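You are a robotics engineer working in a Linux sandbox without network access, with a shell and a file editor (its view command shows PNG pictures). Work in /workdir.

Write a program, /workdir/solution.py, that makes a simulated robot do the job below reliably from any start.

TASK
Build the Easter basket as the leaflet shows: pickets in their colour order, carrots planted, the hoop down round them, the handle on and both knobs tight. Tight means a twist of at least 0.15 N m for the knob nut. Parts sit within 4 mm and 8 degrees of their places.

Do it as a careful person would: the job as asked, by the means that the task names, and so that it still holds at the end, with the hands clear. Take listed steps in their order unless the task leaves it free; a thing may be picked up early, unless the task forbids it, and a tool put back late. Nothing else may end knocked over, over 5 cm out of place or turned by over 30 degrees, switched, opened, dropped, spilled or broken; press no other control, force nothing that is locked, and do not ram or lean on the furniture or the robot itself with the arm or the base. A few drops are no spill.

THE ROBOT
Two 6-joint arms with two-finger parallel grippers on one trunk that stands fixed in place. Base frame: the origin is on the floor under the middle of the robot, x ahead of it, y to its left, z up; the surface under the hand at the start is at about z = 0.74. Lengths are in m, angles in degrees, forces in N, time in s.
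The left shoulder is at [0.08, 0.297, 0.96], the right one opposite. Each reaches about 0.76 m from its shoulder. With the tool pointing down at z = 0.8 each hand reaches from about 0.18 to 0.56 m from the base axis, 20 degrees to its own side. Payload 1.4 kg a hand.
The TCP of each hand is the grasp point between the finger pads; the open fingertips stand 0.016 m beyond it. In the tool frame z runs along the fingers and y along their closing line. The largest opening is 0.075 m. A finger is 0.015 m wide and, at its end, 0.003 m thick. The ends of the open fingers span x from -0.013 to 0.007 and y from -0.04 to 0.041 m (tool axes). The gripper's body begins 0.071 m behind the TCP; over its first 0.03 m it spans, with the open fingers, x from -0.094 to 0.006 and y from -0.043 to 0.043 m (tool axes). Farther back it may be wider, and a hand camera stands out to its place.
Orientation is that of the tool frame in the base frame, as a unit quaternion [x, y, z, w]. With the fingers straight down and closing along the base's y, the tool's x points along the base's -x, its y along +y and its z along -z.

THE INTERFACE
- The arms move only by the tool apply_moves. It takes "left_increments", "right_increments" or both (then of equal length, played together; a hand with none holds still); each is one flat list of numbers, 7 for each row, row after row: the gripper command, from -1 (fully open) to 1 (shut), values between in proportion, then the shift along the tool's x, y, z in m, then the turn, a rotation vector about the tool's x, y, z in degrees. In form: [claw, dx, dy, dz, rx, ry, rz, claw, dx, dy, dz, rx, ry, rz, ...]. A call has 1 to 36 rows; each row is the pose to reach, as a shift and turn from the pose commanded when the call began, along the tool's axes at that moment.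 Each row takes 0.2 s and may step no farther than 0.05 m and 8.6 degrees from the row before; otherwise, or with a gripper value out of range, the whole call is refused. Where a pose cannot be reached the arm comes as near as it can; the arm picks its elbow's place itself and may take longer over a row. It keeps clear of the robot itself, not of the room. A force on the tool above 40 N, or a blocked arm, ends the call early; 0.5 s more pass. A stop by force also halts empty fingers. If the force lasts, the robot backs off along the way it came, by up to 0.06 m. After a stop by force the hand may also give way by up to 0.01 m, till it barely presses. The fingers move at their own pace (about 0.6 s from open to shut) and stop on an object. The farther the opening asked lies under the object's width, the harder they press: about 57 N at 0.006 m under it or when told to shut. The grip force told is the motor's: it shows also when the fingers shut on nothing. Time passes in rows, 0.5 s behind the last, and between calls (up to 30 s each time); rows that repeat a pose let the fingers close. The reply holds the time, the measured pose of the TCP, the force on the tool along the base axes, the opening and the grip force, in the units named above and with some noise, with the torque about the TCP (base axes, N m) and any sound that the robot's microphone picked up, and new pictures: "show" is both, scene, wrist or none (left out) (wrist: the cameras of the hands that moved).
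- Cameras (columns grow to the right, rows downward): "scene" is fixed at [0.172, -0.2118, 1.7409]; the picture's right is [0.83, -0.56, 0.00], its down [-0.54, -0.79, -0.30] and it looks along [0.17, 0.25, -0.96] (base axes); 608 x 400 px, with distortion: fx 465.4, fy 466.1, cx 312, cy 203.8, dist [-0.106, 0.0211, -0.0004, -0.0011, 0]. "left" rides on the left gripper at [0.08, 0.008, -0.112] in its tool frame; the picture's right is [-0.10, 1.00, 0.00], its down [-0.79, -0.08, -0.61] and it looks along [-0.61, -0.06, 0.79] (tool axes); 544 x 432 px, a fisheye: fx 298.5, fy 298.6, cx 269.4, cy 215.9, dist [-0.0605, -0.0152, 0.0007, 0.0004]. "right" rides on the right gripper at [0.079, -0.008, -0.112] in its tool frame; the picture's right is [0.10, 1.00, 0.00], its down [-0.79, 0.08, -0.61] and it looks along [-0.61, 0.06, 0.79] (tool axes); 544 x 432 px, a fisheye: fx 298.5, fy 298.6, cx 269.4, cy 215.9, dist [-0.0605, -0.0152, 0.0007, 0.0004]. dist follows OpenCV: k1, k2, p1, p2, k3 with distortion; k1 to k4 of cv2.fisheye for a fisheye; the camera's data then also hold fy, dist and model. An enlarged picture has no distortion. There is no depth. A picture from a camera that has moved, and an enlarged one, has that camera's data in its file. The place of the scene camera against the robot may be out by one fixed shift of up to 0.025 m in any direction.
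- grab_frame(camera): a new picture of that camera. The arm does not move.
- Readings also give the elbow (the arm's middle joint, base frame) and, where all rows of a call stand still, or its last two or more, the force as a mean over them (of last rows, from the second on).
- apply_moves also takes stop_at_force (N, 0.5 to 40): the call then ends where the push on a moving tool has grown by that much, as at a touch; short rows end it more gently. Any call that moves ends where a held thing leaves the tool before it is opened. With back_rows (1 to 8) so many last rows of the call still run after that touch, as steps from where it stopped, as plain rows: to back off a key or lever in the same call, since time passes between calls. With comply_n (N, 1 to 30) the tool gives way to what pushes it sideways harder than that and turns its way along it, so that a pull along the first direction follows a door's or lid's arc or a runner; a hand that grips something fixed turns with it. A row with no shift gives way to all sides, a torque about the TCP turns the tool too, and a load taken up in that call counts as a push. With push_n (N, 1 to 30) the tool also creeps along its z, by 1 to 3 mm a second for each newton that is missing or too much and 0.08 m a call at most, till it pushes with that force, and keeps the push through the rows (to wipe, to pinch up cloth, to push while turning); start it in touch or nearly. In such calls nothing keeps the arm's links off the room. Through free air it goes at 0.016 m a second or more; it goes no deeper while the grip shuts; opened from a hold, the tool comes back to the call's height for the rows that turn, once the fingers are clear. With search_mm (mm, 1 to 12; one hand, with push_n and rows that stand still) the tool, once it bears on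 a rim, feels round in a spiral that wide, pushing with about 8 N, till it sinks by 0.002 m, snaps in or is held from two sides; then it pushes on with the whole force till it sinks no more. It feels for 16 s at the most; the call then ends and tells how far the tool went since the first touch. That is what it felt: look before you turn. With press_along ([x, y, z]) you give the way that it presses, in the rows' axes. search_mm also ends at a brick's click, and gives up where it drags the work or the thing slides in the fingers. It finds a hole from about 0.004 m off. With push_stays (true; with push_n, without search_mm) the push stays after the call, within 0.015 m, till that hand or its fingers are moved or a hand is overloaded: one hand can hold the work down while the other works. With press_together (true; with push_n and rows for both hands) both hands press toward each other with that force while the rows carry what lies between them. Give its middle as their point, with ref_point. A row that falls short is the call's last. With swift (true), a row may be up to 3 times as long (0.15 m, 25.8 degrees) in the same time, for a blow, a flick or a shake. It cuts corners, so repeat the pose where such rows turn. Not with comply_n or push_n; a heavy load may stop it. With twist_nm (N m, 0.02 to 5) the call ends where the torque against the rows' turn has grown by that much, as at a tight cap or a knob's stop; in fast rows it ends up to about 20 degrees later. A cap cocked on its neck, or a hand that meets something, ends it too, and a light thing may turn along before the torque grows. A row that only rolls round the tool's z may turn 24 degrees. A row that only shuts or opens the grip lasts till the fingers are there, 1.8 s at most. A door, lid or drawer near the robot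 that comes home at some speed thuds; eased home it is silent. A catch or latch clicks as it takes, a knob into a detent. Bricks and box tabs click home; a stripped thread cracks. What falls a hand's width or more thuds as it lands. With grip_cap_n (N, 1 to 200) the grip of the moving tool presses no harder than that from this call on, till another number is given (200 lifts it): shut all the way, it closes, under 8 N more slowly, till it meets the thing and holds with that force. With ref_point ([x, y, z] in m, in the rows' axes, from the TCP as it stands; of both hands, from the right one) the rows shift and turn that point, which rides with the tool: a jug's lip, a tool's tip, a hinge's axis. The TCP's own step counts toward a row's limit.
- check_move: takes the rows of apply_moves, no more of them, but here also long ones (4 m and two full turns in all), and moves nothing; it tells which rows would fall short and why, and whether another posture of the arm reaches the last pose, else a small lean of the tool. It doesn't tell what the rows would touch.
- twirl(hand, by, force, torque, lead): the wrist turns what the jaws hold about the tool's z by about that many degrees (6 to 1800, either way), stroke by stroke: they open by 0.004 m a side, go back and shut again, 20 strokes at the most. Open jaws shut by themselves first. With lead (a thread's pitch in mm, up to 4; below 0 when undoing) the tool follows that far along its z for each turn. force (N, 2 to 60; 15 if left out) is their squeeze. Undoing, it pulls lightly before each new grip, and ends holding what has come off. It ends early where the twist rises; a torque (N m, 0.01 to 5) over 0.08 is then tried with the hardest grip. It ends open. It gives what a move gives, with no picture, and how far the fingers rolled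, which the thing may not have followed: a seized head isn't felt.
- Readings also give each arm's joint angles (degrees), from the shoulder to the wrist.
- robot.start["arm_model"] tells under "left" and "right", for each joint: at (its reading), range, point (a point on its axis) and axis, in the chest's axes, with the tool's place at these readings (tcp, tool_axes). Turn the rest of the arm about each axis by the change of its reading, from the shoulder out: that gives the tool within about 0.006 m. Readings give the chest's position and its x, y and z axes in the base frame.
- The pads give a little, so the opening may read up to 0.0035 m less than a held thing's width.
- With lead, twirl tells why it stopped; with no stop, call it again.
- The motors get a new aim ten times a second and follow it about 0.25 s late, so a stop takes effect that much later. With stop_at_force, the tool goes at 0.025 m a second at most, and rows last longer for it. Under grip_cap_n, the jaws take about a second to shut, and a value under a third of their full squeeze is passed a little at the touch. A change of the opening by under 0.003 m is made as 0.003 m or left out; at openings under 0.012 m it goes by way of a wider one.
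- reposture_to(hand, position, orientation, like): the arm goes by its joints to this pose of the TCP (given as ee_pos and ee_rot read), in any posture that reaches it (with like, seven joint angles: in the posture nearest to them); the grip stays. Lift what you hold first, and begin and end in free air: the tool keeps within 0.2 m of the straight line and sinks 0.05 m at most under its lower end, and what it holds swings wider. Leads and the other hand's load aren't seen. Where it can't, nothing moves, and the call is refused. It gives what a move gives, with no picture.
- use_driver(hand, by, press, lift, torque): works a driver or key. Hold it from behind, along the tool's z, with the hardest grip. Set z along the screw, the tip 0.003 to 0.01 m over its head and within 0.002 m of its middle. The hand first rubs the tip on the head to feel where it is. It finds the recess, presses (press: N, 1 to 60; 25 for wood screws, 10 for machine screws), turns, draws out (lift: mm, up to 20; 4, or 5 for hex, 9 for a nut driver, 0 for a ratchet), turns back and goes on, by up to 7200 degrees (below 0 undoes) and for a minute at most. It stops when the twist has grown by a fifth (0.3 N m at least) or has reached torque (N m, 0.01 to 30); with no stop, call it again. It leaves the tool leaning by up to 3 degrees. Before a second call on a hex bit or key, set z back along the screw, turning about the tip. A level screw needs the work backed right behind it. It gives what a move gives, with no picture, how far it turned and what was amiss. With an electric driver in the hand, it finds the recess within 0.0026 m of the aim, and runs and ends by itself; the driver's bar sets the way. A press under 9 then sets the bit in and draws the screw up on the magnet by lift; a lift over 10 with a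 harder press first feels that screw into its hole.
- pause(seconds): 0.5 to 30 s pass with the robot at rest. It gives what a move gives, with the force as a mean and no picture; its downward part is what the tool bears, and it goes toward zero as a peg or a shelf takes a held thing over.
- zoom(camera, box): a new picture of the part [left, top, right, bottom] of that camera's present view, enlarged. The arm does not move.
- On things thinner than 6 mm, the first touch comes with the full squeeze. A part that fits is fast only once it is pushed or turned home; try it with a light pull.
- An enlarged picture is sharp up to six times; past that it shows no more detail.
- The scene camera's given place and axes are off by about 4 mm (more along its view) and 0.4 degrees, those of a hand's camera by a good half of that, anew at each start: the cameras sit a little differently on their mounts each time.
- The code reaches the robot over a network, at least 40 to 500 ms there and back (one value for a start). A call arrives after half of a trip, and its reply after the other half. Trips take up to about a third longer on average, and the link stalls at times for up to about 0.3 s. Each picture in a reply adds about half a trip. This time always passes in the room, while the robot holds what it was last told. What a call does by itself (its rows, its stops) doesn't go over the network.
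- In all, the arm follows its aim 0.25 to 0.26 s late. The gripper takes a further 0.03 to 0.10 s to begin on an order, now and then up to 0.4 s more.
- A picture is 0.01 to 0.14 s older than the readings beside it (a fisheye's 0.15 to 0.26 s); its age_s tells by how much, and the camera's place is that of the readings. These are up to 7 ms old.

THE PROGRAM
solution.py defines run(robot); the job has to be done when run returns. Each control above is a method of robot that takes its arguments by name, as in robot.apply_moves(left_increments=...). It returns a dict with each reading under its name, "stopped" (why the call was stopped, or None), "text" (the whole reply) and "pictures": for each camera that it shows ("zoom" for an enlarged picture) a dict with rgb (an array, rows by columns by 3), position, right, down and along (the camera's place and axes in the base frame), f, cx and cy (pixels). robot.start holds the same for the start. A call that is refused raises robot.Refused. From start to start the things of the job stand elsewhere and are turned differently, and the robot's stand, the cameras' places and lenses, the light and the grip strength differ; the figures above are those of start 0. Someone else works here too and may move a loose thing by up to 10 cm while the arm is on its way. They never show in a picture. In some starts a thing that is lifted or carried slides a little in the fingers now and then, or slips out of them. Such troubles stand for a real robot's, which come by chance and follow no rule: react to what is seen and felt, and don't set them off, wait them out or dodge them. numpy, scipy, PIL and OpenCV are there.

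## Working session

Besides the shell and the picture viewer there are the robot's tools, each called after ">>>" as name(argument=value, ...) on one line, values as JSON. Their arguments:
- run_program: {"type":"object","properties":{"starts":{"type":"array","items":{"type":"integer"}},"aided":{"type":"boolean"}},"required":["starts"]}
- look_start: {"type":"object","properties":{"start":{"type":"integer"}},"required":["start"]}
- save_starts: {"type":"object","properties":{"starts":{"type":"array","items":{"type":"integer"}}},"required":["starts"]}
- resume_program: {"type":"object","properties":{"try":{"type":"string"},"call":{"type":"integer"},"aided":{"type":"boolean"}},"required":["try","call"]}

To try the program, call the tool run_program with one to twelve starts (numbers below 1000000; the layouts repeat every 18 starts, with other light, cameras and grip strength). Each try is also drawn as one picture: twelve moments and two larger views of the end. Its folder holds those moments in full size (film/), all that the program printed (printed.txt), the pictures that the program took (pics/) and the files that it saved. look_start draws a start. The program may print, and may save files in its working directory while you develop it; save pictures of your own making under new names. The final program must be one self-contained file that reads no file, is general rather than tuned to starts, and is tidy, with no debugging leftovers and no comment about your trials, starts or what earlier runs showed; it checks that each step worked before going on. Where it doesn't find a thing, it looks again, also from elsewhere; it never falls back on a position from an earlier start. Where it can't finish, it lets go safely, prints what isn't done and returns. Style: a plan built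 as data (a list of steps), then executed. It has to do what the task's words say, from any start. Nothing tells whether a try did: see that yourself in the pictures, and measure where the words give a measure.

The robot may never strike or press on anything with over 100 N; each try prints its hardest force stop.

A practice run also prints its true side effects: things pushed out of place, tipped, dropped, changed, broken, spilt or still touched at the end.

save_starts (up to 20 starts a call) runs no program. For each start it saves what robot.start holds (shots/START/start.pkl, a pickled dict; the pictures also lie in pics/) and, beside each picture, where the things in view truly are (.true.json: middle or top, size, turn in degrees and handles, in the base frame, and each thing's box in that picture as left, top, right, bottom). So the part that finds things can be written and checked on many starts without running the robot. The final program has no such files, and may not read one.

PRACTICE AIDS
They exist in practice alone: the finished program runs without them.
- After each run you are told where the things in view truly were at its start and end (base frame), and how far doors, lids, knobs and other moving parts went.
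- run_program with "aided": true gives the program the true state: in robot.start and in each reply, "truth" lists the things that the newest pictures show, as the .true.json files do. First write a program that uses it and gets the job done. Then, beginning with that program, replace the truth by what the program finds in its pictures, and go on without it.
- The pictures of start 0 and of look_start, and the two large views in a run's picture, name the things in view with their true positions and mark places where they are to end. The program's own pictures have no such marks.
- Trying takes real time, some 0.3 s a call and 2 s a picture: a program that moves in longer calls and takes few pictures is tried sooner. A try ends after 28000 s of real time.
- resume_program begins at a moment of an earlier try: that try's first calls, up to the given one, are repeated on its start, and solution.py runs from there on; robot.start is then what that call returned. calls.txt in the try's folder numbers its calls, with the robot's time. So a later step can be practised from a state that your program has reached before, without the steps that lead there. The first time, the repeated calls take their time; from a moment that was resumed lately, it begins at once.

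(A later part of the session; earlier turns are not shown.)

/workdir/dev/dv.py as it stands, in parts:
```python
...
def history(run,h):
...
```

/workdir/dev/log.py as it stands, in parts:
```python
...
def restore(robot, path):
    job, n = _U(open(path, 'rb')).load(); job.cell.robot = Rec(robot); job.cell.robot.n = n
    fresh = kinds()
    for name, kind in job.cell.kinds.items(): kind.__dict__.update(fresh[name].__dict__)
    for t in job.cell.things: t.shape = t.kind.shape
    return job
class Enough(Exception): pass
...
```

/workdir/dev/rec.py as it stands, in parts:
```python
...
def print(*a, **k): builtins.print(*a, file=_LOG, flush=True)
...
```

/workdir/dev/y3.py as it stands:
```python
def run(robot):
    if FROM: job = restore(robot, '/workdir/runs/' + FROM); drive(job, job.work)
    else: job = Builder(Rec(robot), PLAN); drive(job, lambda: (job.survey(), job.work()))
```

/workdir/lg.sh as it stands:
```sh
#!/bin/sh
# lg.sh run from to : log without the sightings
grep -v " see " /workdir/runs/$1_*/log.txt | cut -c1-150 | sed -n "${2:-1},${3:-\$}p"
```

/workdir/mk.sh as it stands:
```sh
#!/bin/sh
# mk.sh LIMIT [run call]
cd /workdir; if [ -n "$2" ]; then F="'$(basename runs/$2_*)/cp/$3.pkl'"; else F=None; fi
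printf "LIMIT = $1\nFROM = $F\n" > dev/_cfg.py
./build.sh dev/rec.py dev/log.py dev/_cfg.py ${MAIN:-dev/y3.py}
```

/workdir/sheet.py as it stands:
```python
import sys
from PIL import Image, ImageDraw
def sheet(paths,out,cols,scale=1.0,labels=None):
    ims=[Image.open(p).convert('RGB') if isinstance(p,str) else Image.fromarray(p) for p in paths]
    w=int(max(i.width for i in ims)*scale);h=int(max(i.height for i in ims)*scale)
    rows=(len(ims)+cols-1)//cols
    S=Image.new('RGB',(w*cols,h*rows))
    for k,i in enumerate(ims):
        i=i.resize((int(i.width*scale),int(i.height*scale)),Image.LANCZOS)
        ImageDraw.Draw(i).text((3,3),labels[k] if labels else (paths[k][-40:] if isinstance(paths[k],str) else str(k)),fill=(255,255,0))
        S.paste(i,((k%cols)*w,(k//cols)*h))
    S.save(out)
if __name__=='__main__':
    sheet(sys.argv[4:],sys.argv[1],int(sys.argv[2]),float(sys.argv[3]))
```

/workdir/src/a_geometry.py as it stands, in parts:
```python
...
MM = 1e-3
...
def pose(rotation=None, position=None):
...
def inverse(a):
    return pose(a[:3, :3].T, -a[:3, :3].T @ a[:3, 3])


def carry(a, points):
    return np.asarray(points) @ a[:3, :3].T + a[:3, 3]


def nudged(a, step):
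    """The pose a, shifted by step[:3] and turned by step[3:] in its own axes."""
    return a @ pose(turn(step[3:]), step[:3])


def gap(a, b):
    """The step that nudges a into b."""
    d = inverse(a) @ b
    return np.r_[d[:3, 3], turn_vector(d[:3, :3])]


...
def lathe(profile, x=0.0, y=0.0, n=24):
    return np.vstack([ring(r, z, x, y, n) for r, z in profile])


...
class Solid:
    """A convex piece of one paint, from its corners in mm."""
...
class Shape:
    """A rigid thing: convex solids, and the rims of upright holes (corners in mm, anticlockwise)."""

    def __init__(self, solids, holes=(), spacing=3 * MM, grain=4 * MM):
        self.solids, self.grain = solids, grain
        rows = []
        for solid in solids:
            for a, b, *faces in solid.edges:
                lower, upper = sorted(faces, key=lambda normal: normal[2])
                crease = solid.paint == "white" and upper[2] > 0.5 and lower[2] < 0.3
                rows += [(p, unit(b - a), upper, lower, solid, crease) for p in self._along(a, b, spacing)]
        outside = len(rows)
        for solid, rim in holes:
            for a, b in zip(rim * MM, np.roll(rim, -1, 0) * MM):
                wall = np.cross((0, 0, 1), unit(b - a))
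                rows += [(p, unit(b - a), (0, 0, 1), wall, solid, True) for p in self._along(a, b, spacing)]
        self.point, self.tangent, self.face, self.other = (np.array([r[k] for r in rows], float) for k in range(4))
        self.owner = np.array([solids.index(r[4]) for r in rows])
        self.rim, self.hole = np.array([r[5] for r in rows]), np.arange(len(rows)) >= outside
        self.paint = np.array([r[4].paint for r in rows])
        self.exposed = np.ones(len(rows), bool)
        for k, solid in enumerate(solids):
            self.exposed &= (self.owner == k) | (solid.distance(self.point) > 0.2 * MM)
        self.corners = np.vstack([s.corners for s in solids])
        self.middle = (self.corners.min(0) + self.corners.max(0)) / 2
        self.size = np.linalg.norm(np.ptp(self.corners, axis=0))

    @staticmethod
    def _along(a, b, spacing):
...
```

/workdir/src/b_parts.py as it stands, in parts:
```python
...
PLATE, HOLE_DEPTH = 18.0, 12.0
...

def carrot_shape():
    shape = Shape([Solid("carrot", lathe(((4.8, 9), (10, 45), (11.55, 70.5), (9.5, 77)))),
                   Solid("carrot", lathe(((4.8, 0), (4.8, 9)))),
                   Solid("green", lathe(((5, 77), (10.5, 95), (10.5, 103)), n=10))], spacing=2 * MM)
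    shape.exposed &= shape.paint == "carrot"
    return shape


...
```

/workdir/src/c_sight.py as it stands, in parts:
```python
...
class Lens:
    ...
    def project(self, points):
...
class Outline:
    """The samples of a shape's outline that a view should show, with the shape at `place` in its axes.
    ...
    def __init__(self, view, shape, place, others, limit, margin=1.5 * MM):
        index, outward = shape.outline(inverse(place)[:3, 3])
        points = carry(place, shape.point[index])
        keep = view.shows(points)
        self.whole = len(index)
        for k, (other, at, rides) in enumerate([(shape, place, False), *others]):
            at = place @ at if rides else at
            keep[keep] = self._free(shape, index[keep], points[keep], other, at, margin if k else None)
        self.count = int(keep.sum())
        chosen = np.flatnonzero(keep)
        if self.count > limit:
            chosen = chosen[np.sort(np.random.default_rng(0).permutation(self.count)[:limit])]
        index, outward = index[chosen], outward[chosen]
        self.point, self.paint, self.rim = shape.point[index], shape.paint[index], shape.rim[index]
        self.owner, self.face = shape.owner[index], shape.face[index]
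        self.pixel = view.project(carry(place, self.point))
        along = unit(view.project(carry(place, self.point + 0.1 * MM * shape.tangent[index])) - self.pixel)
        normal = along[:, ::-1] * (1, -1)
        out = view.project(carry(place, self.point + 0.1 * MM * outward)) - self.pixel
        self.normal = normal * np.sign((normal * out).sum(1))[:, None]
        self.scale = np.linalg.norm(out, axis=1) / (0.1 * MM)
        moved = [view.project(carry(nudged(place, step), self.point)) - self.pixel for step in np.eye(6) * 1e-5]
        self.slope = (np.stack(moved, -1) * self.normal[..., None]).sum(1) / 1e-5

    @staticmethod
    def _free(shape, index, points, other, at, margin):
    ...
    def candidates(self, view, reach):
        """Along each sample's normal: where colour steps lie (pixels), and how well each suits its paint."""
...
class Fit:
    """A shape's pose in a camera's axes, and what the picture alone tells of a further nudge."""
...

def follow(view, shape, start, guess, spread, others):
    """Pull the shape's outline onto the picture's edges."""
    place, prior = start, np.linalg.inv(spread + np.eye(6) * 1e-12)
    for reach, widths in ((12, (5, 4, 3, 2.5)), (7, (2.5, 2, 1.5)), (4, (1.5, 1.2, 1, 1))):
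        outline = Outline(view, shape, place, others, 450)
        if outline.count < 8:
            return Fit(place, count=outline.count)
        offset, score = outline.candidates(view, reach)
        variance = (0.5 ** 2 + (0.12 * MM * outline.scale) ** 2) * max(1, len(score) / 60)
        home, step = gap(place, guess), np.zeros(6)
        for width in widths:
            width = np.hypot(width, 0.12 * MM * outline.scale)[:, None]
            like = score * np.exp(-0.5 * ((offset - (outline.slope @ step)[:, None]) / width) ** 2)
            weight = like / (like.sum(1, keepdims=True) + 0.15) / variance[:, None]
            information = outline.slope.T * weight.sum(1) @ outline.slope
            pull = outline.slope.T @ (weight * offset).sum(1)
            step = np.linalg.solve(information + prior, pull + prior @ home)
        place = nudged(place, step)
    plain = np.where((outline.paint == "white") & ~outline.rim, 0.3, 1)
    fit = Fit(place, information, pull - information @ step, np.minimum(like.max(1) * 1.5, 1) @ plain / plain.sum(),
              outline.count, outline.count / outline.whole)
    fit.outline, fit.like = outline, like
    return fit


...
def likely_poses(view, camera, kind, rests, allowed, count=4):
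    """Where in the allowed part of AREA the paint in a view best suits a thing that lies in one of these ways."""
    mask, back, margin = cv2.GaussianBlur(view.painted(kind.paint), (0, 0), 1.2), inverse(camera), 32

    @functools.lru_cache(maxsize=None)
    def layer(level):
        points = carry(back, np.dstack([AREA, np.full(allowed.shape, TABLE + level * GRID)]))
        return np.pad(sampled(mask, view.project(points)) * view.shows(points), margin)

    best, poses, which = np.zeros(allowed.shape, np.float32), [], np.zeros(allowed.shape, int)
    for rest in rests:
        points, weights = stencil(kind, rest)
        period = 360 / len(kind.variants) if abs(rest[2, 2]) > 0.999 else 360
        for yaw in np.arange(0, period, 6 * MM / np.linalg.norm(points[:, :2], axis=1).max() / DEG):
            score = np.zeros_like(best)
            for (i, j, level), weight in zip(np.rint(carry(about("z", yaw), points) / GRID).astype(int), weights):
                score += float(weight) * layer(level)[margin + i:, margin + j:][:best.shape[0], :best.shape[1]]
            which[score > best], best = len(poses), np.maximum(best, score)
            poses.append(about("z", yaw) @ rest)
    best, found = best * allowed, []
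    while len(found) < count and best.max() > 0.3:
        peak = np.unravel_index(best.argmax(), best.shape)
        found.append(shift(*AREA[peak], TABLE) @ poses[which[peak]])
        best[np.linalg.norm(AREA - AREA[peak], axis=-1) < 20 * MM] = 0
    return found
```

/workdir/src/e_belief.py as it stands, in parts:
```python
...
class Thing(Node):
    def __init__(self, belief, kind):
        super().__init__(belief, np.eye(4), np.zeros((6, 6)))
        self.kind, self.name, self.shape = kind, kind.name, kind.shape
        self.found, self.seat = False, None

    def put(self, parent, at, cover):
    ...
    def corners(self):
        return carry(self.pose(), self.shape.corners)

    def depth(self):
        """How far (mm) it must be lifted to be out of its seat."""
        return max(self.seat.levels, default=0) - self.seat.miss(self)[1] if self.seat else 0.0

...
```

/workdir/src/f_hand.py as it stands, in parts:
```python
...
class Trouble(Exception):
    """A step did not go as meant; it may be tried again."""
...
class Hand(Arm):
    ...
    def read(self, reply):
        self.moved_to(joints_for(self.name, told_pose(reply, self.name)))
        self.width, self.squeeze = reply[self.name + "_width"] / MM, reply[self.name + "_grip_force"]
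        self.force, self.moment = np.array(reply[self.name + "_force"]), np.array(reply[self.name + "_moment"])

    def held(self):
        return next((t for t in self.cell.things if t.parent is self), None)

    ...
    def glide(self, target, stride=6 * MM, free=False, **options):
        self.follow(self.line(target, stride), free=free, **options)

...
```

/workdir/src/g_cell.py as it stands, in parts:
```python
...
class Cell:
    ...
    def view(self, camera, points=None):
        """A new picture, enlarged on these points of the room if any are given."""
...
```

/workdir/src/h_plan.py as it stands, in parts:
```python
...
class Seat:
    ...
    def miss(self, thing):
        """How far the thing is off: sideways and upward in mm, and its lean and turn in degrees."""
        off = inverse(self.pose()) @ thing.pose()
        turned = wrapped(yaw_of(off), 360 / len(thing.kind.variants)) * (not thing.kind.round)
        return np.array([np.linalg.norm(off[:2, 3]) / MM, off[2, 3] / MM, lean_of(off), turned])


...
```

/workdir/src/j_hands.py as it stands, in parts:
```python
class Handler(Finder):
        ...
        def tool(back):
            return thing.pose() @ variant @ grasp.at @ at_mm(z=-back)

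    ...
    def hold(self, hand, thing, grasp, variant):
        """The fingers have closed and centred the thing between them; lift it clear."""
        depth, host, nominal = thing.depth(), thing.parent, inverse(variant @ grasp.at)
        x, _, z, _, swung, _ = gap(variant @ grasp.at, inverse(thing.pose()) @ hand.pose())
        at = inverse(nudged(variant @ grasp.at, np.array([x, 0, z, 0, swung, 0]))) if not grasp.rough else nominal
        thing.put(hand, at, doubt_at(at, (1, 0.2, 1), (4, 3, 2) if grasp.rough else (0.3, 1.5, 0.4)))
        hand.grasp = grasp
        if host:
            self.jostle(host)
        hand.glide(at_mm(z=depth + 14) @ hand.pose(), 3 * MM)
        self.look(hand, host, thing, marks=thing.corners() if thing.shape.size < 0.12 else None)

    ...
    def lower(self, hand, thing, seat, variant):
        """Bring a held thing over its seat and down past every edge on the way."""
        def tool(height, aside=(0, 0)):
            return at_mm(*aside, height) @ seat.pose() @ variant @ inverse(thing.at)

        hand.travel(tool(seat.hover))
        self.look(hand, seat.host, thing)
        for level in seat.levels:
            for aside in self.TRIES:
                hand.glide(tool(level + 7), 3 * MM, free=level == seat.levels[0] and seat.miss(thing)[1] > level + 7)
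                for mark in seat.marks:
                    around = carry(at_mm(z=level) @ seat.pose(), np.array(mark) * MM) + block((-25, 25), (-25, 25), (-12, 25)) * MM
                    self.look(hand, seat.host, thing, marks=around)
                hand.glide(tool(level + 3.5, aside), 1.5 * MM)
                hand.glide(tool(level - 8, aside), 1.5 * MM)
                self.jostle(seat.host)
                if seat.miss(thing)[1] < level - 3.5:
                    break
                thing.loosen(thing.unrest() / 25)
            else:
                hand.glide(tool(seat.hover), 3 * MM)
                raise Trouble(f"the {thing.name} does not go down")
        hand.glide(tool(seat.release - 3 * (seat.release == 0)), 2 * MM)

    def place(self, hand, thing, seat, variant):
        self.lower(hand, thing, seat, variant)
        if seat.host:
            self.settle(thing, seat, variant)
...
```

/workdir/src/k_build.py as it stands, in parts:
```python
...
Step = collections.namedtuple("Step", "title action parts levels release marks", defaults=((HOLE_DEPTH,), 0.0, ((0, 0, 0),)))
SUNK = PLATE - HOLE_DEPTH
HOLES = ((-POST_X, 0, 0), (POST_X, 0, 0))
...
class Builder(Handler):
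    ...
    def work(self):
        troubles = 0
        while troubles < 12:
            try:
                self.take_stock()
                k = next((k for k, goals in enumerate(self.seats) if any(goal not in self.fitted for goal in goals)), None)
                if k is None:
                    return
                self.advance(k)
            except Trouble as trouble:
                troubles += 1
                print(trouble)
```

```bash
cd /workdir && cat > dev/ed.py <<'E'
def sub(p,a,b):
    import glob
    p=glob.glob('/workdir/src/%s_*.py'%p)[0] if len(p)==1 else p
    s=open(p).read(); assert s.count(a)==1,(p,s.count(a),a); open(p,'w').write(s.replace(a,b))
E
python3 - <<'E'
import sys; sys.path.insert(0,'dev'); from ed import sub
sub('a','''    """A rigid thing: convex solids, and the rims of upright holes (corners in mm, anticlockwise)."""

    def __init__(self, solids, holes=(), spacing=3 * MM, grain=4 * MM):
        self.solids, self.grain = solids, grain
''','''    """A rigid thing: convex solids, and the rims of upright holes (corners in mm, anticlockwise).

    Its girth is known to within `give`.
    """

    def __init__(self, solids, holes=(), spacing=3 * MM, grain=4 * MM, give=0.1 * MM):
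        self.solids, self.grain = solids, grain
''')
sub('a','''        self.size = np.linalg.norm(np.ptp(self.corners, axis=0))
''','''        self.size = np.linalg.norm(np.ptp(self.corners, axis=0))
        self.swelling = 1 + np.array([1, 1, 0]) * give / abs(self.corners[:, :2]).max()
''')
sub('b','''def carrot_shape():
    shape = Shape([Solid("carrot", lathe(((4.8, 9), (10, 45), (11.55, 70.5), (9.5, 77)))),
                   Solid("carrot", lathe(((4.8, 0), (4.8, 9)))),
                   Solid("green", lathe(((5, 77), (10.5, 95), (10.5, 103)), n=10))], spacing=2 * MM)
''','''@functools.lru_cache(maxsize=None)
def carrot_shape(opening=None):
    """The felt carrot; fingers at that opening (mm) flatten it along its y."""
    flat = (1, np.clip((opening + 1.7) / 24, 0.4, 1) if opening else 1, 1)
    shape = Shape([Solid("carrot", lathe(((4.8, 9), (10, 45), (11.55, 70.5), (9.5, 77))) * flat),
                   Solid("carrot", lathe(((4.8, 0), (4.8, 9))) * flat),
                   Solid("green", lathe(((5, 77), (10.5, 95), (10.5, 103)), n=10) * flat)],
                  spacing=2 * MM, give=(0.7 if opening else 0.25) * MM)
''')
sub('c','''        self.slope = (np.stack(moved, -1) * self.normal[..., None]).sum(1) / 1e-5
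''','''        self.slope = (np.stack(moved, -1) * self.normal[..., None]).sum(1) / 1e-5
        self.swell = ((view.project(carry(place, self.point * shape.swelling)) - self.pixel) * self.normal).sum(1)
''')
s=open('src/c_sight.py').read()
a=s.index('def follow('); b=s.index('    plain = np.where')
s=s[:a]+'''def follow(view, shape, start, guess, spread, others):
    """Pull the shape's outline onto the picture's edges; the seventh unknown is its girth."""
    place, prior, girth = start, block_diag(np.linalg.inv(spread + np.eye(6) * 1e-12), 1), 0.0
    for reach, widths in ((12, (5, 4, 3, 2.5)), (7, (2.5, 2, 1.5)), (4, (1.5, 1.2, 1, 1))):
        outline = Outline(view, shape, place, others, 450)
        if outline.count < 8:
            return Fit(place, count=outline.count)
        offset, score = outline.candidates(view, reach)
        variance = (0.5 ** 2 + (0.12 * MM * outline.scale) ** 2) * max(1, len(score) / 60)
        home, step, slope = np.r_[gap(place, guess), 0], np.r_[np.zeros(6), girth], np.c_[outline.slope, outline.swell]
        for width in widths:
            width = np.hypot(width, 0.12 * MM * outline.scale)[:, None]
            like = score * np.exp(-0.5 * ((offset - (slope @ step)[:, None]) / width) ** 2)
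            weight = like / (like.sum(1, keepdims=True) + 0.15) / variance[:, None]
            information = slope.T * weight.sum(1) @ slope
            pull = slope.T @ (weight * offset).sum(1)
            step = np.linalg.solve(information + prior, pull + prior @ home)
        place, girth = nudged(place, step[:6]), step[6]
    shared = information[:6, 6] / (information[6, 6] + 1)
    pull, information = pull[:6] - shared * pull[6], information[:6, :6] - np.outer(shared, information[6, :6])
'''+s[b:].replace('pull - information @ step,','pull - information @ step[:6],')
open('src/c_sight.py','w').write(s)
sub('e','''        self.kind, self.name, self.shape = kind, kind.name, kind.shape
        self.found, self.seat = False, None
''','''        self.kind, self.name = kind, kind.name
        self.found, self.seat = False, None

    @property
    def shape(self):
        pinched = self.name == "carrot" and isinstance(self.parent, Arm)
        return carrot_shape(round(self.parent.width * 2) / 2) if pinched else self.kind.shape
''')
sub('j','''        depth, host, nominal = thing.depth(), thing.parent, inverse(variant @ grasp.at)
        x, _, z, _, swung, _ = gap(variant @ grasp.at, inverse(thing.pose()) @ hand.pose())
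        at = inverse(nudged(variant @ grasp.at, np.array([x, 0, z, 0, swung, 0]))) if not grasp.rough else nominal
''','''        depth, host = thing.depth(), thing.parent
        off = gap(variant @ grasp.at, inverse(thing.pose()) @ hand.pose()) * (1, 0, 1, 0, 1, 0) * (not grasp.rough)
        at = inverse(nudged(grasp.at if thing.kind.round else variant @ grasp.at, off))
''')
sub('j','''        hand.glide(tool(seat.release - 3 * (seat.release == 0)), 2 * MM)
''','''        hand.glide(tool(seat.release - 3 * (seat.release == 0)), 2 * MM)
        if seat.miss(thing)[1] > seat.release + 4:
            hand.glide(tool(seat.hover), 3 * MM)
            raise Trouble(f"the {thing.name} stops short of its seat")
''')
sub('dev/log.py','''    for t in job.cell.things: t.shape = t.kind.shape
''','''    for h in job.hands:
        if h.grasp is not None and h.held(): h.grasp = min(h.held().kind.grasps, key=lambda g: abs(g.at - h.grasp.at).sum())
''')
sub('k','while troubles < 12:','while troubles < PATIENCE:')
sub('k','SUNK = PLATE','PATIENCE = 12\nSUNK = PLATE')
E
sed -i 's/printf "LIMIT = $1/printf "PATIENCE = ${P:-1}\\nLIMIT = $1/' mk.sh; ./mk.sh 13 016 103; cat dev/_cfg.py
```

```text
PATIENCE = 1
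LIMIT = 13
FROM = '016_start5/cp/103.pkl'
```

>>> resume_program(try="016_start5", call=103)

```text
start 5: the program ran to its end; ended at 401 s after 149 calls; force stops 0; side effects: basket picket is still touched; picture: runs/019_start5/film.png
truly, at the start (base frame, m): basket base middle [0.408, 0.045, 0.816], turned 169.0 degrees; pink picket middle [0.416, 0.228, 0.791], turned -91.0 degrees; yellow picket middle [0.371, 0.177, 0.791], turned -91.0 degrees; blue picket middle [0.328, 0.23, 0.791], turned -91.0 degrees; lilac picket middle [0.46, 0.228, 0.791], turned -91.0 degrees; lilac picket middle [0.415, 0.176, 0.791], turned -91.0 degrees; blue picket middle [0.372, 0.229, 0.791], turned -91.0 degrees; yellow picket middle [0.327, 0.178, 0.791], turned -91.0 degrees; pink picket middle [0.459, 0.176, 0.791], turned -91.0 degrees; felt carrot middle [0.256, 0.259, 0.798], turned -92.0 degrees; felt carrot middle [0.254, 0.203, 0.798], turned -92.0 degrees; felt carrot middle [0.253, 0.147, 0.798], turned -92.0 degrees; basket hoop middle [0.458, -0.19, 0.747], turned 99.0 degrees; basket handle middle [0.216, -0.117, 0.757], turned 104.0 degrees; knob nut middle [0.272, 0.023, 0.752], turned -2.0 degrees; knob nut middle [0.349, -0.157, 0.752], turned -155.0 degrees
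truly, at the end (base frame, m): basket base middle [0.409, 0.045, 0.816], turned 169.0 degrees; pink picket middle [0.355, 0.014, 0.791], turned -11.0 degrees; yellow picket middle [0.429, 0.085, 0.821], turned -7.0 degrees; blue picket middle [0.415, -0.001, 0.791], turned -11.0 degrees; lilac picket middle [0.445, -0.007, 0.791], turned -11.0 degrees; lilac picket middle [0.415, 0.176, 0.791], turned -91.0 degrees; blue picket middle [0.372, 0.229, 0.791], turned -91.0 degrees; yellow picket middle [0.385, 0.007, 0.791], turned -11.0 degrees; pink picket middle [0.462, 0.078, 0.791], turned -11.0 degrees; felt carrot middle [0.369, 0.052, 0.798], turned -176.0 degrees; felt carrot middle [0.408, 0.045, 0.798], turned 168.0 degrees; felt carrot middle [0.448, 0.037, 0.798], turned 4.0 degrees; basket hoop middle [0.458, -0.19, 0.747], turned 99.0 degrees; basket handle middle [0.216, -0.117, 0.757], turned 104.0 degrees; knob nut middle [0.272, 0.023, 0.752], turned -2.0 degrees; knob nut middle [0.349, -0.157, 0.752], turned -155.0 degrees
fitted 8 calls 252 real 249 busy 228
```

```bash
cd /workdir && L=runs/019_start5/log.txt; grep -v " see \(. hoop\|. handle\|. knob\|. picket rack\|. carrot rack\)" $L | cut -c1-150 | sed -n '3,36p'; ./lg.sh 019 | grep -v "^\["; tail -n 130 $L | grep -v " see \(. hoop\|. handle\|. knob\|. picket rack\|. carrot rack\)" | cut -c1-150 | head -70
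```

```text
[104] t183 l travel [0.265 0.17  0.876] err [-0.3 -1.2  0.4  0.4  0.4  0. ] F [ 0.2 -0.1  0.7] M [ 0.03  0.   -0.02] w 36.0 0.0
   [105] see l carrot share 0.98 n 75 moved [ 0.1 -0.1  0.2 -0.4 -1.8 -0. ]
   [105] see l base share 0.93 n 485 moved [ 0.2  0.9  1.   0.  -0.2  0.1]
[106] t184 l glide z136.8 err [ 1.1  0.6  0.2 -0.4 -0.3 -0. ] F [-1.3 -0.8 -1.4] M [-0.03  0.04  0.  ] w 36.0 0.1
   [107] see l carrot share 0.97 n 75 moved [-0.  -0.1  0.   0.1  0.3  0. ]
   [107] see l base share 0.96 n 486 moved [ 0.4  1.   0.9 -0.  -0.1  0.1]
[108] t188 l glide z93.9 err [ 0.1  0.4 -1.5  0.1 -0.1  0.1] F [1.  0.4 1.7] M [ 0.02  0.03 -0.01] w 36.0 0.1
   [109] see l carrot share 0.93 n 75 moved [ 0.2  0.1  0.7 -0.2  0.   0. ]
[110] t189 l glide z77.1 err [-0.1  0.1 -0.5  0.2 -0.2 -0. ] F [0.2 1.3 1.6] M [ 0.    0.03 -0.04] w 36.0 0.1
   [111] see l carrot share 0.92 n 75 moved [-0.   0.1  0.5 -0.1  0.2  0. ]
[112] t191 l grip 10  F [0.1 0.6 2. ] M [-0.02  0.03 -0.01] w 13.3 18.5
[113] t193 l glide z102.4 err [-0.1 -0.6 -0.7 -0.2 -0.1  0.1] F [-0.1  0.2 -1.7] M [-0.05 -0.03 -0.01] w 13.3 17.9
   [114] see l carrot share 0.96 n 56 moved [-0.4  0.5  0.7  0.4  0.9  0. ]
== LOWER left carrot base [0.455 0.034 0.747]
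[115] t200 l travel [0.452 0.035 0.844] err [-1.6 -1.5  2.1  0.3 -0.2  0. ] F [0.4 0.9 1.8] M [ 0.04  0.06 -0.02] w 13.3 17.9
   [116] see l base share 0.99 n 195 moved [-1.6 -0.7 -0.1  0.   0.3 -0.1]
   [116] see l carrot share 0.96 n 57 moved [-0.  -0.3 -0.  -0.1 -0.2  0. ]
[117] t201 l glide z94.9 err [-0.9  0.6 -0.7  0.   0.1  0. ] F [-0.7  0.   0.6] M [0.   0.03 0.  ] w 13.3 18.0
   [118] see l base share 0.97 n 93 moved [ 0.7  1.5  0.1  0.2 -0.1  0.1]
   [118] see l carrot share 0.95 n 55 moved [ 0.1  0.  -0.1 -0.   0.3  0. ]
[119] t203 l glide z91.4 err [-1.5 -0.2 -1.   0.1  0.5  0.1] F [-2.6  3.2  2.3] M [0.01 0.03 0.04] w 13.3 17.7
[120] t205 l glide z79.9 err [-0.7  1.1 -0.1 -0.3  0.  -0. ] F [-0.4  0.2  0.5] M [-0.02  0.05 -0.05] w 13.3 17.8
[121] t206 l glide z72.9 err [-0.8  0.3  4.4 -0.   0.1  0.1] F [-2.3  1.8  3.8] M [0.09 0.16 0.05] w 13.3 18.0
   miss [ 1.   1.4  0.1 -0. ]
[123] t208 l grip 36  F [ 0.5 -1.1  0.7] M [ 0.05  0.01 -0.01] w 36.2 0.0
[124] t212 l glide z137.0 err [-0.1  1.4 -2.6 -0.3  0.6  0.2] F [ 0.8  0.3 -2. ] M [-0.02 -0.03 -0.04] w 36.2 0.1
   [125] see l base share 0.99 n 281 moved [-0.7 -1.2  0.  -0.1 -0.1 -0.1]
   [125] see l carrot share 0.94 n 74 moved [-0.1 -0.  -0.  -0.4  2.4 -0. ]
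fitted carrot [ 0.085 -0.031  2.298 -0.   ]
CHECKPOINT 125 fitted 5 real 43
== TAKE left carrot tilt 10 [0.262 0.201 0.746]
[126] t218 l travel [0.254 0.21  0.879] err [-1.  -0.4  1.3 -0.1 -0.1 -0.3] F [ 1.1 -1.9  0.3] M [ 0.03 -0.04  0.02] w 36.2 0.1
   [127] see l carrot share 0.97 n 74 moved [ 0.2 -0.1  0.3  0.9 -1.4  0. ]
   [127] see l base share 0.97 n 142 moved [-0.8 -0.8 -0.  -0.  -0.  -0.1]
CHECKPOINT 103 fitted 4 real 0
== TAKE left carrot tilt 20 [0.258 0.146 0.746]
== LOWER left carrot base [0.455 0.034 0.747]
   miss [ 1.   1.4  0.1 -0. ]
fitted carrot [ 0.085 -0.031  2.298 -0.   ]
CHECKPOINT 125 fitted 5 real 43
== TAKE left carrot tilt 10 [0.262 0.201 0.746]
== LOWER left carrot base [0.416 0.042 0.747]
   miss [ 1.3 -0.6  0.2 -0. ]
fitted carrot [ 0.609  0.013  0.894 -0.   ]
CHECKPOINT 148 fitted 6 real 81
== TAKE left carrot tilt 10 [0.265 0.258 0.746]
== LOWER left carrot base [0.377 0.05  0.747]
   miss [ 0.9 -1.4  0.1  0. ]
fitted carrot [ 0.231 -0.102  1.432 -0.   ]
CHECKPOINT 171 fitted 7 real 127
== TAKE left pink picket tilt 15 [0.466 0.173 0.746]
== LOWER left pink picket base [0.469 0.075 0.747]
   miss [ 0.9 -0.7  0.3 -0. ]
fitted pink picket [ 0.2   -0.255  1.466 -0.043]
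CHECKPOINT 199 fitted 8 real 174
== TAKE left yellow picket tilt 10 [0.378 0.175 0.746]
== LOWER left yellow picket base [0.439 0.081 0.747]
the yellow picket does not go down
   [173] see l base share 0.98 n 235 moved [-0.6  0.2 -0.1 -0.  -0.  -0. ]
[174] t297 l glide z106.3 err [ 0.9  1.   0.5 -0.2 -0.1 -0. ] F [-0.1  0.2  1.8] M [-0.04  0.06  0.  ] w 19.4 0.0
   [175] see l pink picket share 0.98 n 116 moved [ 0.1  0.2 -0.   0.1 -0.2 -0.1]
[176] t299 l glide z88.9 err [ 0.1  0.4  0.7 -0.  -0.2  0.1] F [ 3.4 -0.8  0.8] M [ 0.    0.06 -0.08] w 19.4 0.0
   [177] see l pink picket share 0.96 n 115 moved [ 0.   0.1 -0.2  0.1 -0.  -0.1]
[178] t301 l grip 0  F [-1.5  1.3  2.4] M [ 0.01  0.02 -0.01] w 4.1 57.3
[179] t303 l glide z115.3 err [-0.6  0.4 -3.6  0.5  0.1  0.2] F [-0.8 -0.8 -2.6] M [ 0.01 -0.05  0.07] w 4.1 56.6
   [180] see l pink picket share 1.00 n 107 moved [-0.8 -0.1  0.2 -0.   0.5  0.1]
== LOWER left pink picket base [0.469 0.075 0.747]
[181] t308 l travel [0.466 0.075 0.857] err [ 1.8  1.5  1.1  0.  -0.1 -0.2] F [ 0.5 -0.8  0.5] M [ 0.02  0.03 -0.02] w 4.1 57.4
   [182] see l base share 0.99 n 166 moved [-0.2  0.1  0.1  0.   0.  -0.1]
   [182] see l pink picket share 1.00 n 108 moved [ 0.2  0.4 -0.1 -0.1  0.1 -0.1]
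[183] t310 l glide z108.1 err [-0.5  1.6  1.1 -0.   0.  -0.1] F [-0.2  0.9  1.8] M [-0.04  0.06 -0.02] w 4.1 56.6
   [184] see l base share 0.99 n 75 moved [ 0.4  0.3  0.2  0.1 -0.1  0. ]
   [184] see l pink picket share 1.00 n 99 moved [-0.1 -0.1 -0.1  0.1 -0.1  0. ]
[185] t312 l glide z104.7 err [-1.3  1.1 -2.1 -0.   0.3  0.1] F [-1.1  1.7  2.2] M [-0.02  0.05 -0.01] w 4.1 56.7
[186] t314 l glide z93.2 err [-1.3  0.9  8.9  0.   0.2  0. ] F [-0.6  0.3  6.7] M [0.06 0.15 0.03] w 4.1 57.4
[187] t315 l glide z108.2 err [-0.2  0.2 -0.4 -0.1  0.3  0.1] F [-0.8  1.  -0.5] M [-0.04 -0.04  0.  ] w 4.1 57.0
   [188] see l base share 0.99 n 73 moved [ 0.4  0.3  0.2  0.1 -0.1  0.1]
   [188] see l pink picket share 1.00 n 99 moved [ 0.1 -0.1  0.2  0.  -0.3 -0. ]
[189] t316 l glide z104.5 err [-0.8  0.5 -2.3 -0.2  0.3  0.1] F [ 3.8 -1.9  0. ] M [0.02 0.05 0.  ] w 4.1 57.5
[190] t319 l glide z93.0 err [-1.3  0.4  7.8 -0.1  0.2  0. ] F [ 0.9 -0.9  6.4] M [0.11 0.16 0.01] w 4.1 56.7
[191] t320 l glide z108.0 err [0.  0.2 0.  0.  0.3 0. ] F [-0.6 -0.4 -1.5] M [ 0.   -0.05  0.  ] w 4.1 57.0
   [192] see l base share 0.97 n 75 moved [-0.   0.4 -0.1  0.1  0.   0.1]
   [192] see l pink picket share 1.00 n 99 moved [ 0.  -0.1  0.  -0.  -0.1 -0.1]
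[193] t321 l glide z104.5 err [-0.3  0.1 -0.8 -0.   0.1 -0. ] F [-1.8  0.9  0. ] M [-0.02  0.02 -0.03] w 4.1 57.2
[194] t324 l glide z93.0 err [-0.2  0.2  0.2 -0.  -0.1 -0. ] F [-2.5  1.4  0.8] M [ 0.    0.06 -0.01] w 4.1 57.2
[195] t325 l glide z86.0 err [ 0.4  0.   2.3  0.1 -0.3  0. ] F [ 0.6 -1.5  2.4] M [ 0.1   0.11 -0.01] w 4.1 56.3
   miss [ 0.9 -0.7  0.3 -0. ]
[197] t327 l grip 19  F [ 1.1 -1.6  1.2] M [0.01 0.01 0.  ] w 19.1 0.0
[198] t329 l glide z124.6 err [ 0.7  2.  -4.5 -0.3  0.5  0.2] F [ 0.4  0.3 -1.8] M [-0.01  0.   -0.04] w 19.1 0.2
   [199] see l base share 1.00 n 154 moved [-0.3 -0.5  0.3 -0.   0.1 -0.1]
   [199] see l pink picket share 0.98 n 117 moved [ 0.2  0.  -0.4  1.1  0.9 -0.1]
fitted pink picket [ 0.2   -0.255  1.466 -0.043]
CHECKPOINT 199 fitted 8 real 174
== TAKE left yellow picket tilt 10 [0.378 0.175 0.746]
[200] t334 l travel [0.378 0.182 0.866] err [ 1.2 -2.2  0.6  0.   0.   0.1] F [ 0.1 -0.3  1.4] M [ 0.01  0.01 -0.01] w 19.1 0.1
   [201] see l yellow picket share 0.94 n 108 moved [ 0.   1.3  0.1  0.9  0.8 -1.1]
   [201] see l base share 0.99 n 217 moved [ 0.   0.4 -0.1 -0.   0.   0.1]
[202] t337 l glide z106.9 err [-1.2  1.8 -2.2  0.4  0.2 -0. ] F [ 0.8 -0.4  2. ] M [0.07 0.01 0.03] w 19.1 0.0
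   [203] see l yellow picket share 0.79 n 102 moved [-0.3  0.3  0.1  0.3  0.  -2.6]
   [203] see l yellow picket share 0.78 n 103 moved [-0.1 -1.8 -1.1 -0.9 -1.2  1.4]
[204] t339 l glide z91.6 err [ 0.6  1.4 -1.   0.1 -0.1 -0. ] F [-3.8  0.1  0.7] M [ 0.04 -0.06  0.07] w 19.1 0.1
   [205] see l yellow picket share 0.49 n 94 moved [ 0.1  0.3 -4.1 -0.1 -2.3  0.1]
   [205] see l yellow picket share 0.87 n 96 moved [ 0.1 -1.3 -3.5 -0.9 -2.   4.4]
[206] t341 l glide z88.1 err [ 0.2  1.4 -0.3  0.1 -0.   0. ] F [ 0.9 -0.1  1.3] M [ 0.    0.02 -0.04] w 19.1 0.0
[207] t342 l grip 0  F [-0.1  0.5  2.3] M [-0.08  0.01  0.  ] w 4.1 57.0
[208] t345 l glide z115.1 err [ 0.7 -0.  -1.7  0.   0.   0.4] F [-0.5 -0.7 -2.1] M [-0.03 -0.02  0.03] w 4.1 56.3
   [209] see l yellow picket share 0.99 n 101 moved [-0.7  0.7  0.4 -0.1 -0.3 -3.4]
== LOWER left yellow picket base [0.439 0.081 0.747]
[210] t351 l travel [0.436 0.082 0.856] err [ 0.9  2.3  0.9  0.1  0.1 -0.3] F [-2.5  1.9 -0.8] M [-0.04 -0.01 -0.05] w 4.1 56.5
   [211] see l base share 0.99 n 185 moved [ 0.2 -0.2  0.1 -0.1 -0.  -0.1]
   [211] see l yellow picket share 0.93 n 124 moved [ 1.8  0.1  3.5  0.   1.6 -0.2]
[212] t353 l glide z103.4 err [-0.1  0.7  1.   0.1 -0.  -0. ] F [-5.8  3.8 -0.3] M [ 0.01 -0.02  0.05] w 4.1 57.0
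   [213] see l base share 1.00 n 59 moved [ 0.8  0.6 -0.1  0.  -0.1  0.1]
   [213] see l yellow picket share 0.97 n 107 moved [-1.1 -0.1 -2.7 -0.1 -1.1  0.2]
[214] t354 l glide z102.5 err [ 1.6  0.3 -1.1  0.1 -0.1 -0.1] F [ 6.3 -3.6  0.4] M [0.07 0.05 0.01] w 4.1 57.4
[215] t356 l glide z91.0 err [ 1.   0.2  9.  -0.1 -0.3 -0. ] F [ 2.  -1.6  8.6] M [ 0.05 -0.01  0.  ] w 4.1 57.3
[216] t358 l glide z106.0 err [-1.5  0.9 -2.2 -0.1  0.4  0.1] F [-0.4  0.8 -1.5] M [ 0.02 -0.01 -0.02] w 4.1 57.1
   [217] see l base share 0.98 n 56 moved [ 0.3 -0.2 -0.  -0.  -0.1 -0. ]
   [217] see l yellow picket share 0.97 n 109 moved [-0.4 -0.1 -1.1 -0.1 -0.4  0. ]
[218] t359 l glide z103.5 err [-0.2  0.9 -2.6 -0.1  0.3  0. ] F [ 5.6 -2.9 -0.1] M [0.05 0.02 0.02] w 4.1 56.7
[219] t361 l glide z92.0 err [-0.6  0.6  8.3 -0.2  0.4  0.1] F [3.1 0.  8. ] M [0.09 0.   0.  ] w 4.1 57.0
[220] t362 l glide z107.0 err [-0.3  0.2 -2.7 -0.2  0.5  0.1] F [-0.9  1.2 -1.3] M [ 0.   -0.05  0.01] w 4.1 57.1
   [221] see l base share 0.98 n 57 moved [ 0.3  0.  -0.1 -0.1 -0.1  0.1]
   [221] see l yellow picket share 1.00 n 98 moved [-0.4 -0.  -0.6 -0.   0.3 -0.2]
[222] t363 l glide z104.1 err [ 0.2 -1.1 -1.   0.2 -0.2  0. ] F [ 1.6 -2.2  0.7] M [ 0.08  0.03 -0.04] w 4.1 56.6
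[223] t366 l glide z92.6 err [ 1.2 -0.9  7.8  0.2 -0.4  0.1] F [ 2.1 -2.3  7.5] M [0.04 0.09 0.  ] w 4.1 56.9
[224] t367 l glide z107.6 err [ 0.4 -0.1 -1.5  0.   0.3  0.1] F [ 5.2 -0.7 -1.5] M [ 0.    0.02 -0.04] w 4.1 57.7
   [225] see l base share 1.00 n 59 moved [ 0.8  1.   0.2 -0.  -0.1  0.1]
```

```bash
cd /workdir && R=runs/019_start5; python3 sheet.py v/a.png 3 0.8 $R/ov/203.jpg $R/ov/205.jpg $R/ov/209.jpg  $R/ov/213.jpg $R/ov/184.jpg $R/ov/217.jpg
```

```text
(no output)
```

View /workdir/v/a.png

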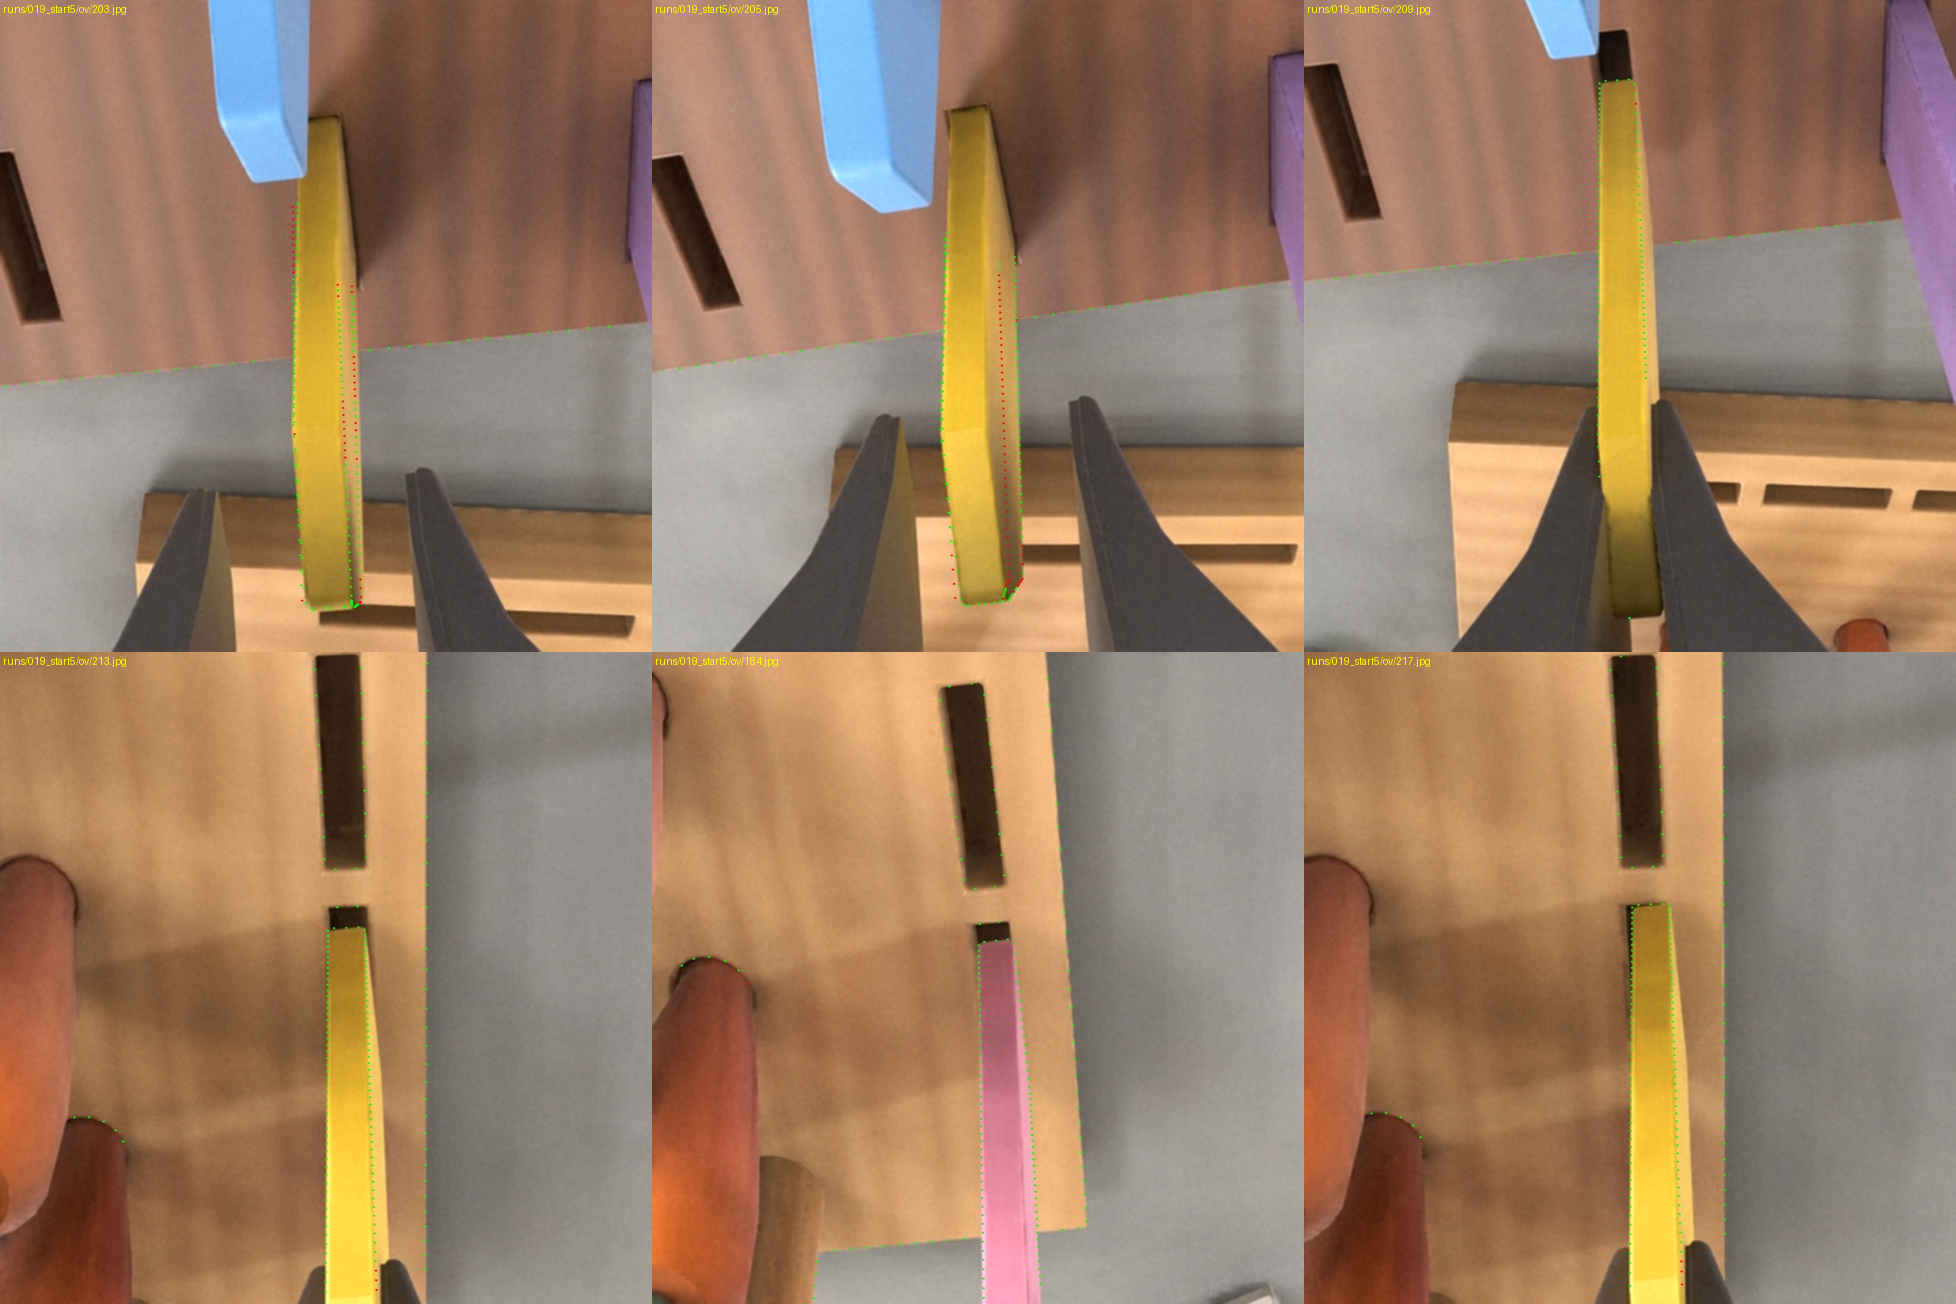

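```bash
cd /workdir && cat > dev/u2.py <<'E'
from dv import *
H=history('016_start5','left'); H=[h for h in H if h['path']]
prev=None
rows=[]
for a,b in zip(H,H[1:]):
    d=b['q']-a['q']; lead=b['c']-b['q']
    rows.append((b['n'],d,lead,b['c']-a['c'],len(b['path'])))
for n,d,lead,dc,k in rows[8:50]:
    print(n,'%2d'%k,' | '.join('%6.2f %5.2f'%(x,y) for x,y in zip(d,lead)))
E
timeout 500 python3 dev/u2.py
```

```text
27 10   0.19  0.09 |  -2.13 -0.87 |  -2.75 -1.02 |   5.05  0.91 |  -0.18  0.21 |  -0.13  0.12
29 35 -27.89 -0.15 |  17.57  1.49 | -31.51 -0.74 |   2.77  0.32 |  20.84  0.05 | 106.37  0.10
31  4   0.23  0.31 |   1.02  0.85 |   0.70 -0.06 |  -0.75 -0.43 |  -0.41 -0.51 |  -0.37 -0.32
33  2   0.21  0.28 |  -0.15  1.06 |   0.35 -0.70 |  -0.98 -0.22 |  -0.16 -0.44 |   0.45  0.09
34  9  -0.24 -0.07 |   0.81  0.72 |   2.03  0.02 |  -2.63  0.17 |   0.12 -0.17 |  -0.33 -0.47
35  3  -0.08 -0.29 |   0.21  0.87 |   0.14  0.81 |  -0.28 -0.88 |  -0.32 -0.20 |  -0.11  0.03
36  1   0.04 -0.05 |   0.04 -0.01 |  -0.17 -0.04 |   0.09  0.04 |   0.16 -0.20 |   0.05 -0.13
37  1  -0.02 -0.04 |  -0.00 -0.01 |   0.01 -0.05 |  -0.00  0.04 |   0.00 -0.21 |   0.02 -0.15
38  8  -0.39 -0.37 |  -3.95 -0.85 |  -0.84 -1.00 |   4.91  0.88 |   0.01  0.47 |   0.39  0.45
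40 27  22.48  0.46 | -41.72 -0.78 |  63.19  0.53 | -10.94 -0.43 | -15.53 -0.66 | -101.32 -0.67
42  1   0.95  0.45 |  -0.61 -0.55 |   0.87  0.27 |  -0.07  0.19 |  -0.43 -0.84 |  -1.37 -0.56
44  6  -1.22 -0.04 |   2.58  0.87 |   2.50  0.00 |  -4.88 -0.10 |  -0.28 -0.67 |   1.11  0.16
46  5  -0.81 -0.25 |   2.78  0.46 |   1.19  0.42 |  -3.85 -0.53 |   0.44  0.30 |   0.97  0.44
48  1  -0.14 -0.11 |   0.07  0.39 |   0.03  0.39 |  -0.07 -0.46 |   0.16  0.15 |  -0.02  0.46
49 10   0.28  0.18 |  -3.40 -0.63 |  -3.15 -0.77 |   6.39  0.79 |  -0.11 -0.04 |  -0.26 -0.34
51 35 -21.71  0.24 |  39.27  1.12 | -61.18 -0.13 |  14.64  0.01 |  13.80 -0.75 | 101.76 -0.58
53  4   0.22  0.23 |   2.01  0.88 |  -1.34 -0.43 |   0.69  0.16 |  -0.00 -0.18 |   0.97  0.68
55  4  -0.71 -0.23 |  -0.94 -1.29 |   3.04  0.79 |  -3.20 -0.64 |   0.42  0.17 |  -0.97 -0.27
56  7  -0.06 -0.21 |   0.08  0.87 |   1.98  0.36 |  -2.23 -0.60 |  -0.26 -0.58 |   0.42  0.29
57  4   0.09 -0.02 |   0.19  1.20 |   0.58  0.64 |  -0.82 -1.07 |   0.14 -0.32 |  -0.22 -0.45
58  1   0.16 -0.10 |  -0.03  0.14 |  -0.01 -0.24 |  -0.02  0.26 |  -0.10 -0.08 |   0.08 -0.15
59  1  -0.07 -0.03 |  -0.02  0.17 |   0.03 -0.28 |  -0.04  0.30 |   0.17 -0.24 |   0.05 -0.20
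60  8  -0.48 -0.28 |  -2.79 -1.32 |  -2.82 -0.41 |   6.30  0.39 |   0.03  0.33 |   0.38  0.37
62 24  14.31  0.29 | -36.85 -0.44 |  55.37  0.16 | -13.92 -0.28 | -14.12 -0.34 | -93.65 -0.46
64  6  -0.24 -0.14 |   3.08  0.61 |   2.04  0.21 |  -4.62 -0.24 |  -0.52 -0.42 |   0.44  0.20
66  4  -0.40 -0.57 |   2.20  0.55 |   1.38  0.50 |  -3.71 -0.65 |   0.23  0.66 |   0.17  0.87
68  1  -0.42 -0.33 |  -0.24 -0.74 |   0.18  0.23 |  -0.24 -0.34 |   0.56  0.30 |   0.76  0.18
69  1   0.00 -0.34 |   0.11 -0.85 |  -0.12  0.36 |   0.17 -0.52 |  -0.07  0.37 |  -0.18  0.36
70  9   0.32  0.08 |  -3.16 -0.58 |  -2.93 -0.81 |   6.17  0.72 |  -0.11 -0.01 |  -0.08 -0.46
72 28 -14.87 -0.16 |  29.28  0.85 | -44.92 -0.72 |  10.82  0.50 |  14.18  0.19 |  93.94  0.30
74  4  -0.11 -0.21 |   0.63  0.85 |   1.05  0.26 |  -1.91 -0.37 |  -0.13 -0.56 |  -0.23 -0.46
76  2  -0.02 -0.29 |   0.10  0.75 |   0.66  0.11 |  -0.78 -0.16 |   0.18  0.18 |   0.35  0.26
77  8   0.01 -0.27 |   0.68  0.85 |   1.01  0.48 |  -1.74 -0.57 |  -0.27 -0.36 |  -0.22 -0.42
78  5  -0.02 -0.25 |   0.32  1.05 |   0.90  0.34 |  -1.30 -0.56 |   0.09  0.31 |   0.36  0.12
79  1   0.12 -0.06 |   0.03  0.06 |  -0.11 -0.13 |   0.06  0.10 |  -0.02 -0.13 |  -0.12  0.05
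80  1   0.02 -0.07 |  -0.01  0.07 |  -0.01 -0.12 |   0.02  0.08 |  -0.00 -0.13 |  -0.02  0.06
81  8  -0.53 -0.18 |  -3.24 -1.08 |  -2.26 -0.91 |   6.10  0.69 |   0.07  0.28 |   0.31  0.43
83 21  28.63  0.05 | -15.28  0.99 |  23.72  0.18 |  -1.75 -0.44 | -14.35 -0.62 | -108.03 -0.02
85  5   0.07  0.28 |   2.35  0.74 |   1.59  0.43 |  -3.65 -0.61 |  -0.22 -0.66 |   0.06  0.49
87  5  -0.73 -0.28 |   1.61  0.75 |   1.63  0.67 |  -3.49 -0.95 |   0.19  0.42 |   0.59  0.46
89  1  -0.02 -0.26 |   0.03  0.72 |   0.14  0.53 |  -0.07 -0.88 |   0.06  0.36 |   0.01  0.45
90  9   0.29  0.13 |  -2.26 -0.86 |  -3.20 -0.44 |   5.66  0.38 |  -0.03 -0.12 |  -0.15 -0.45
```

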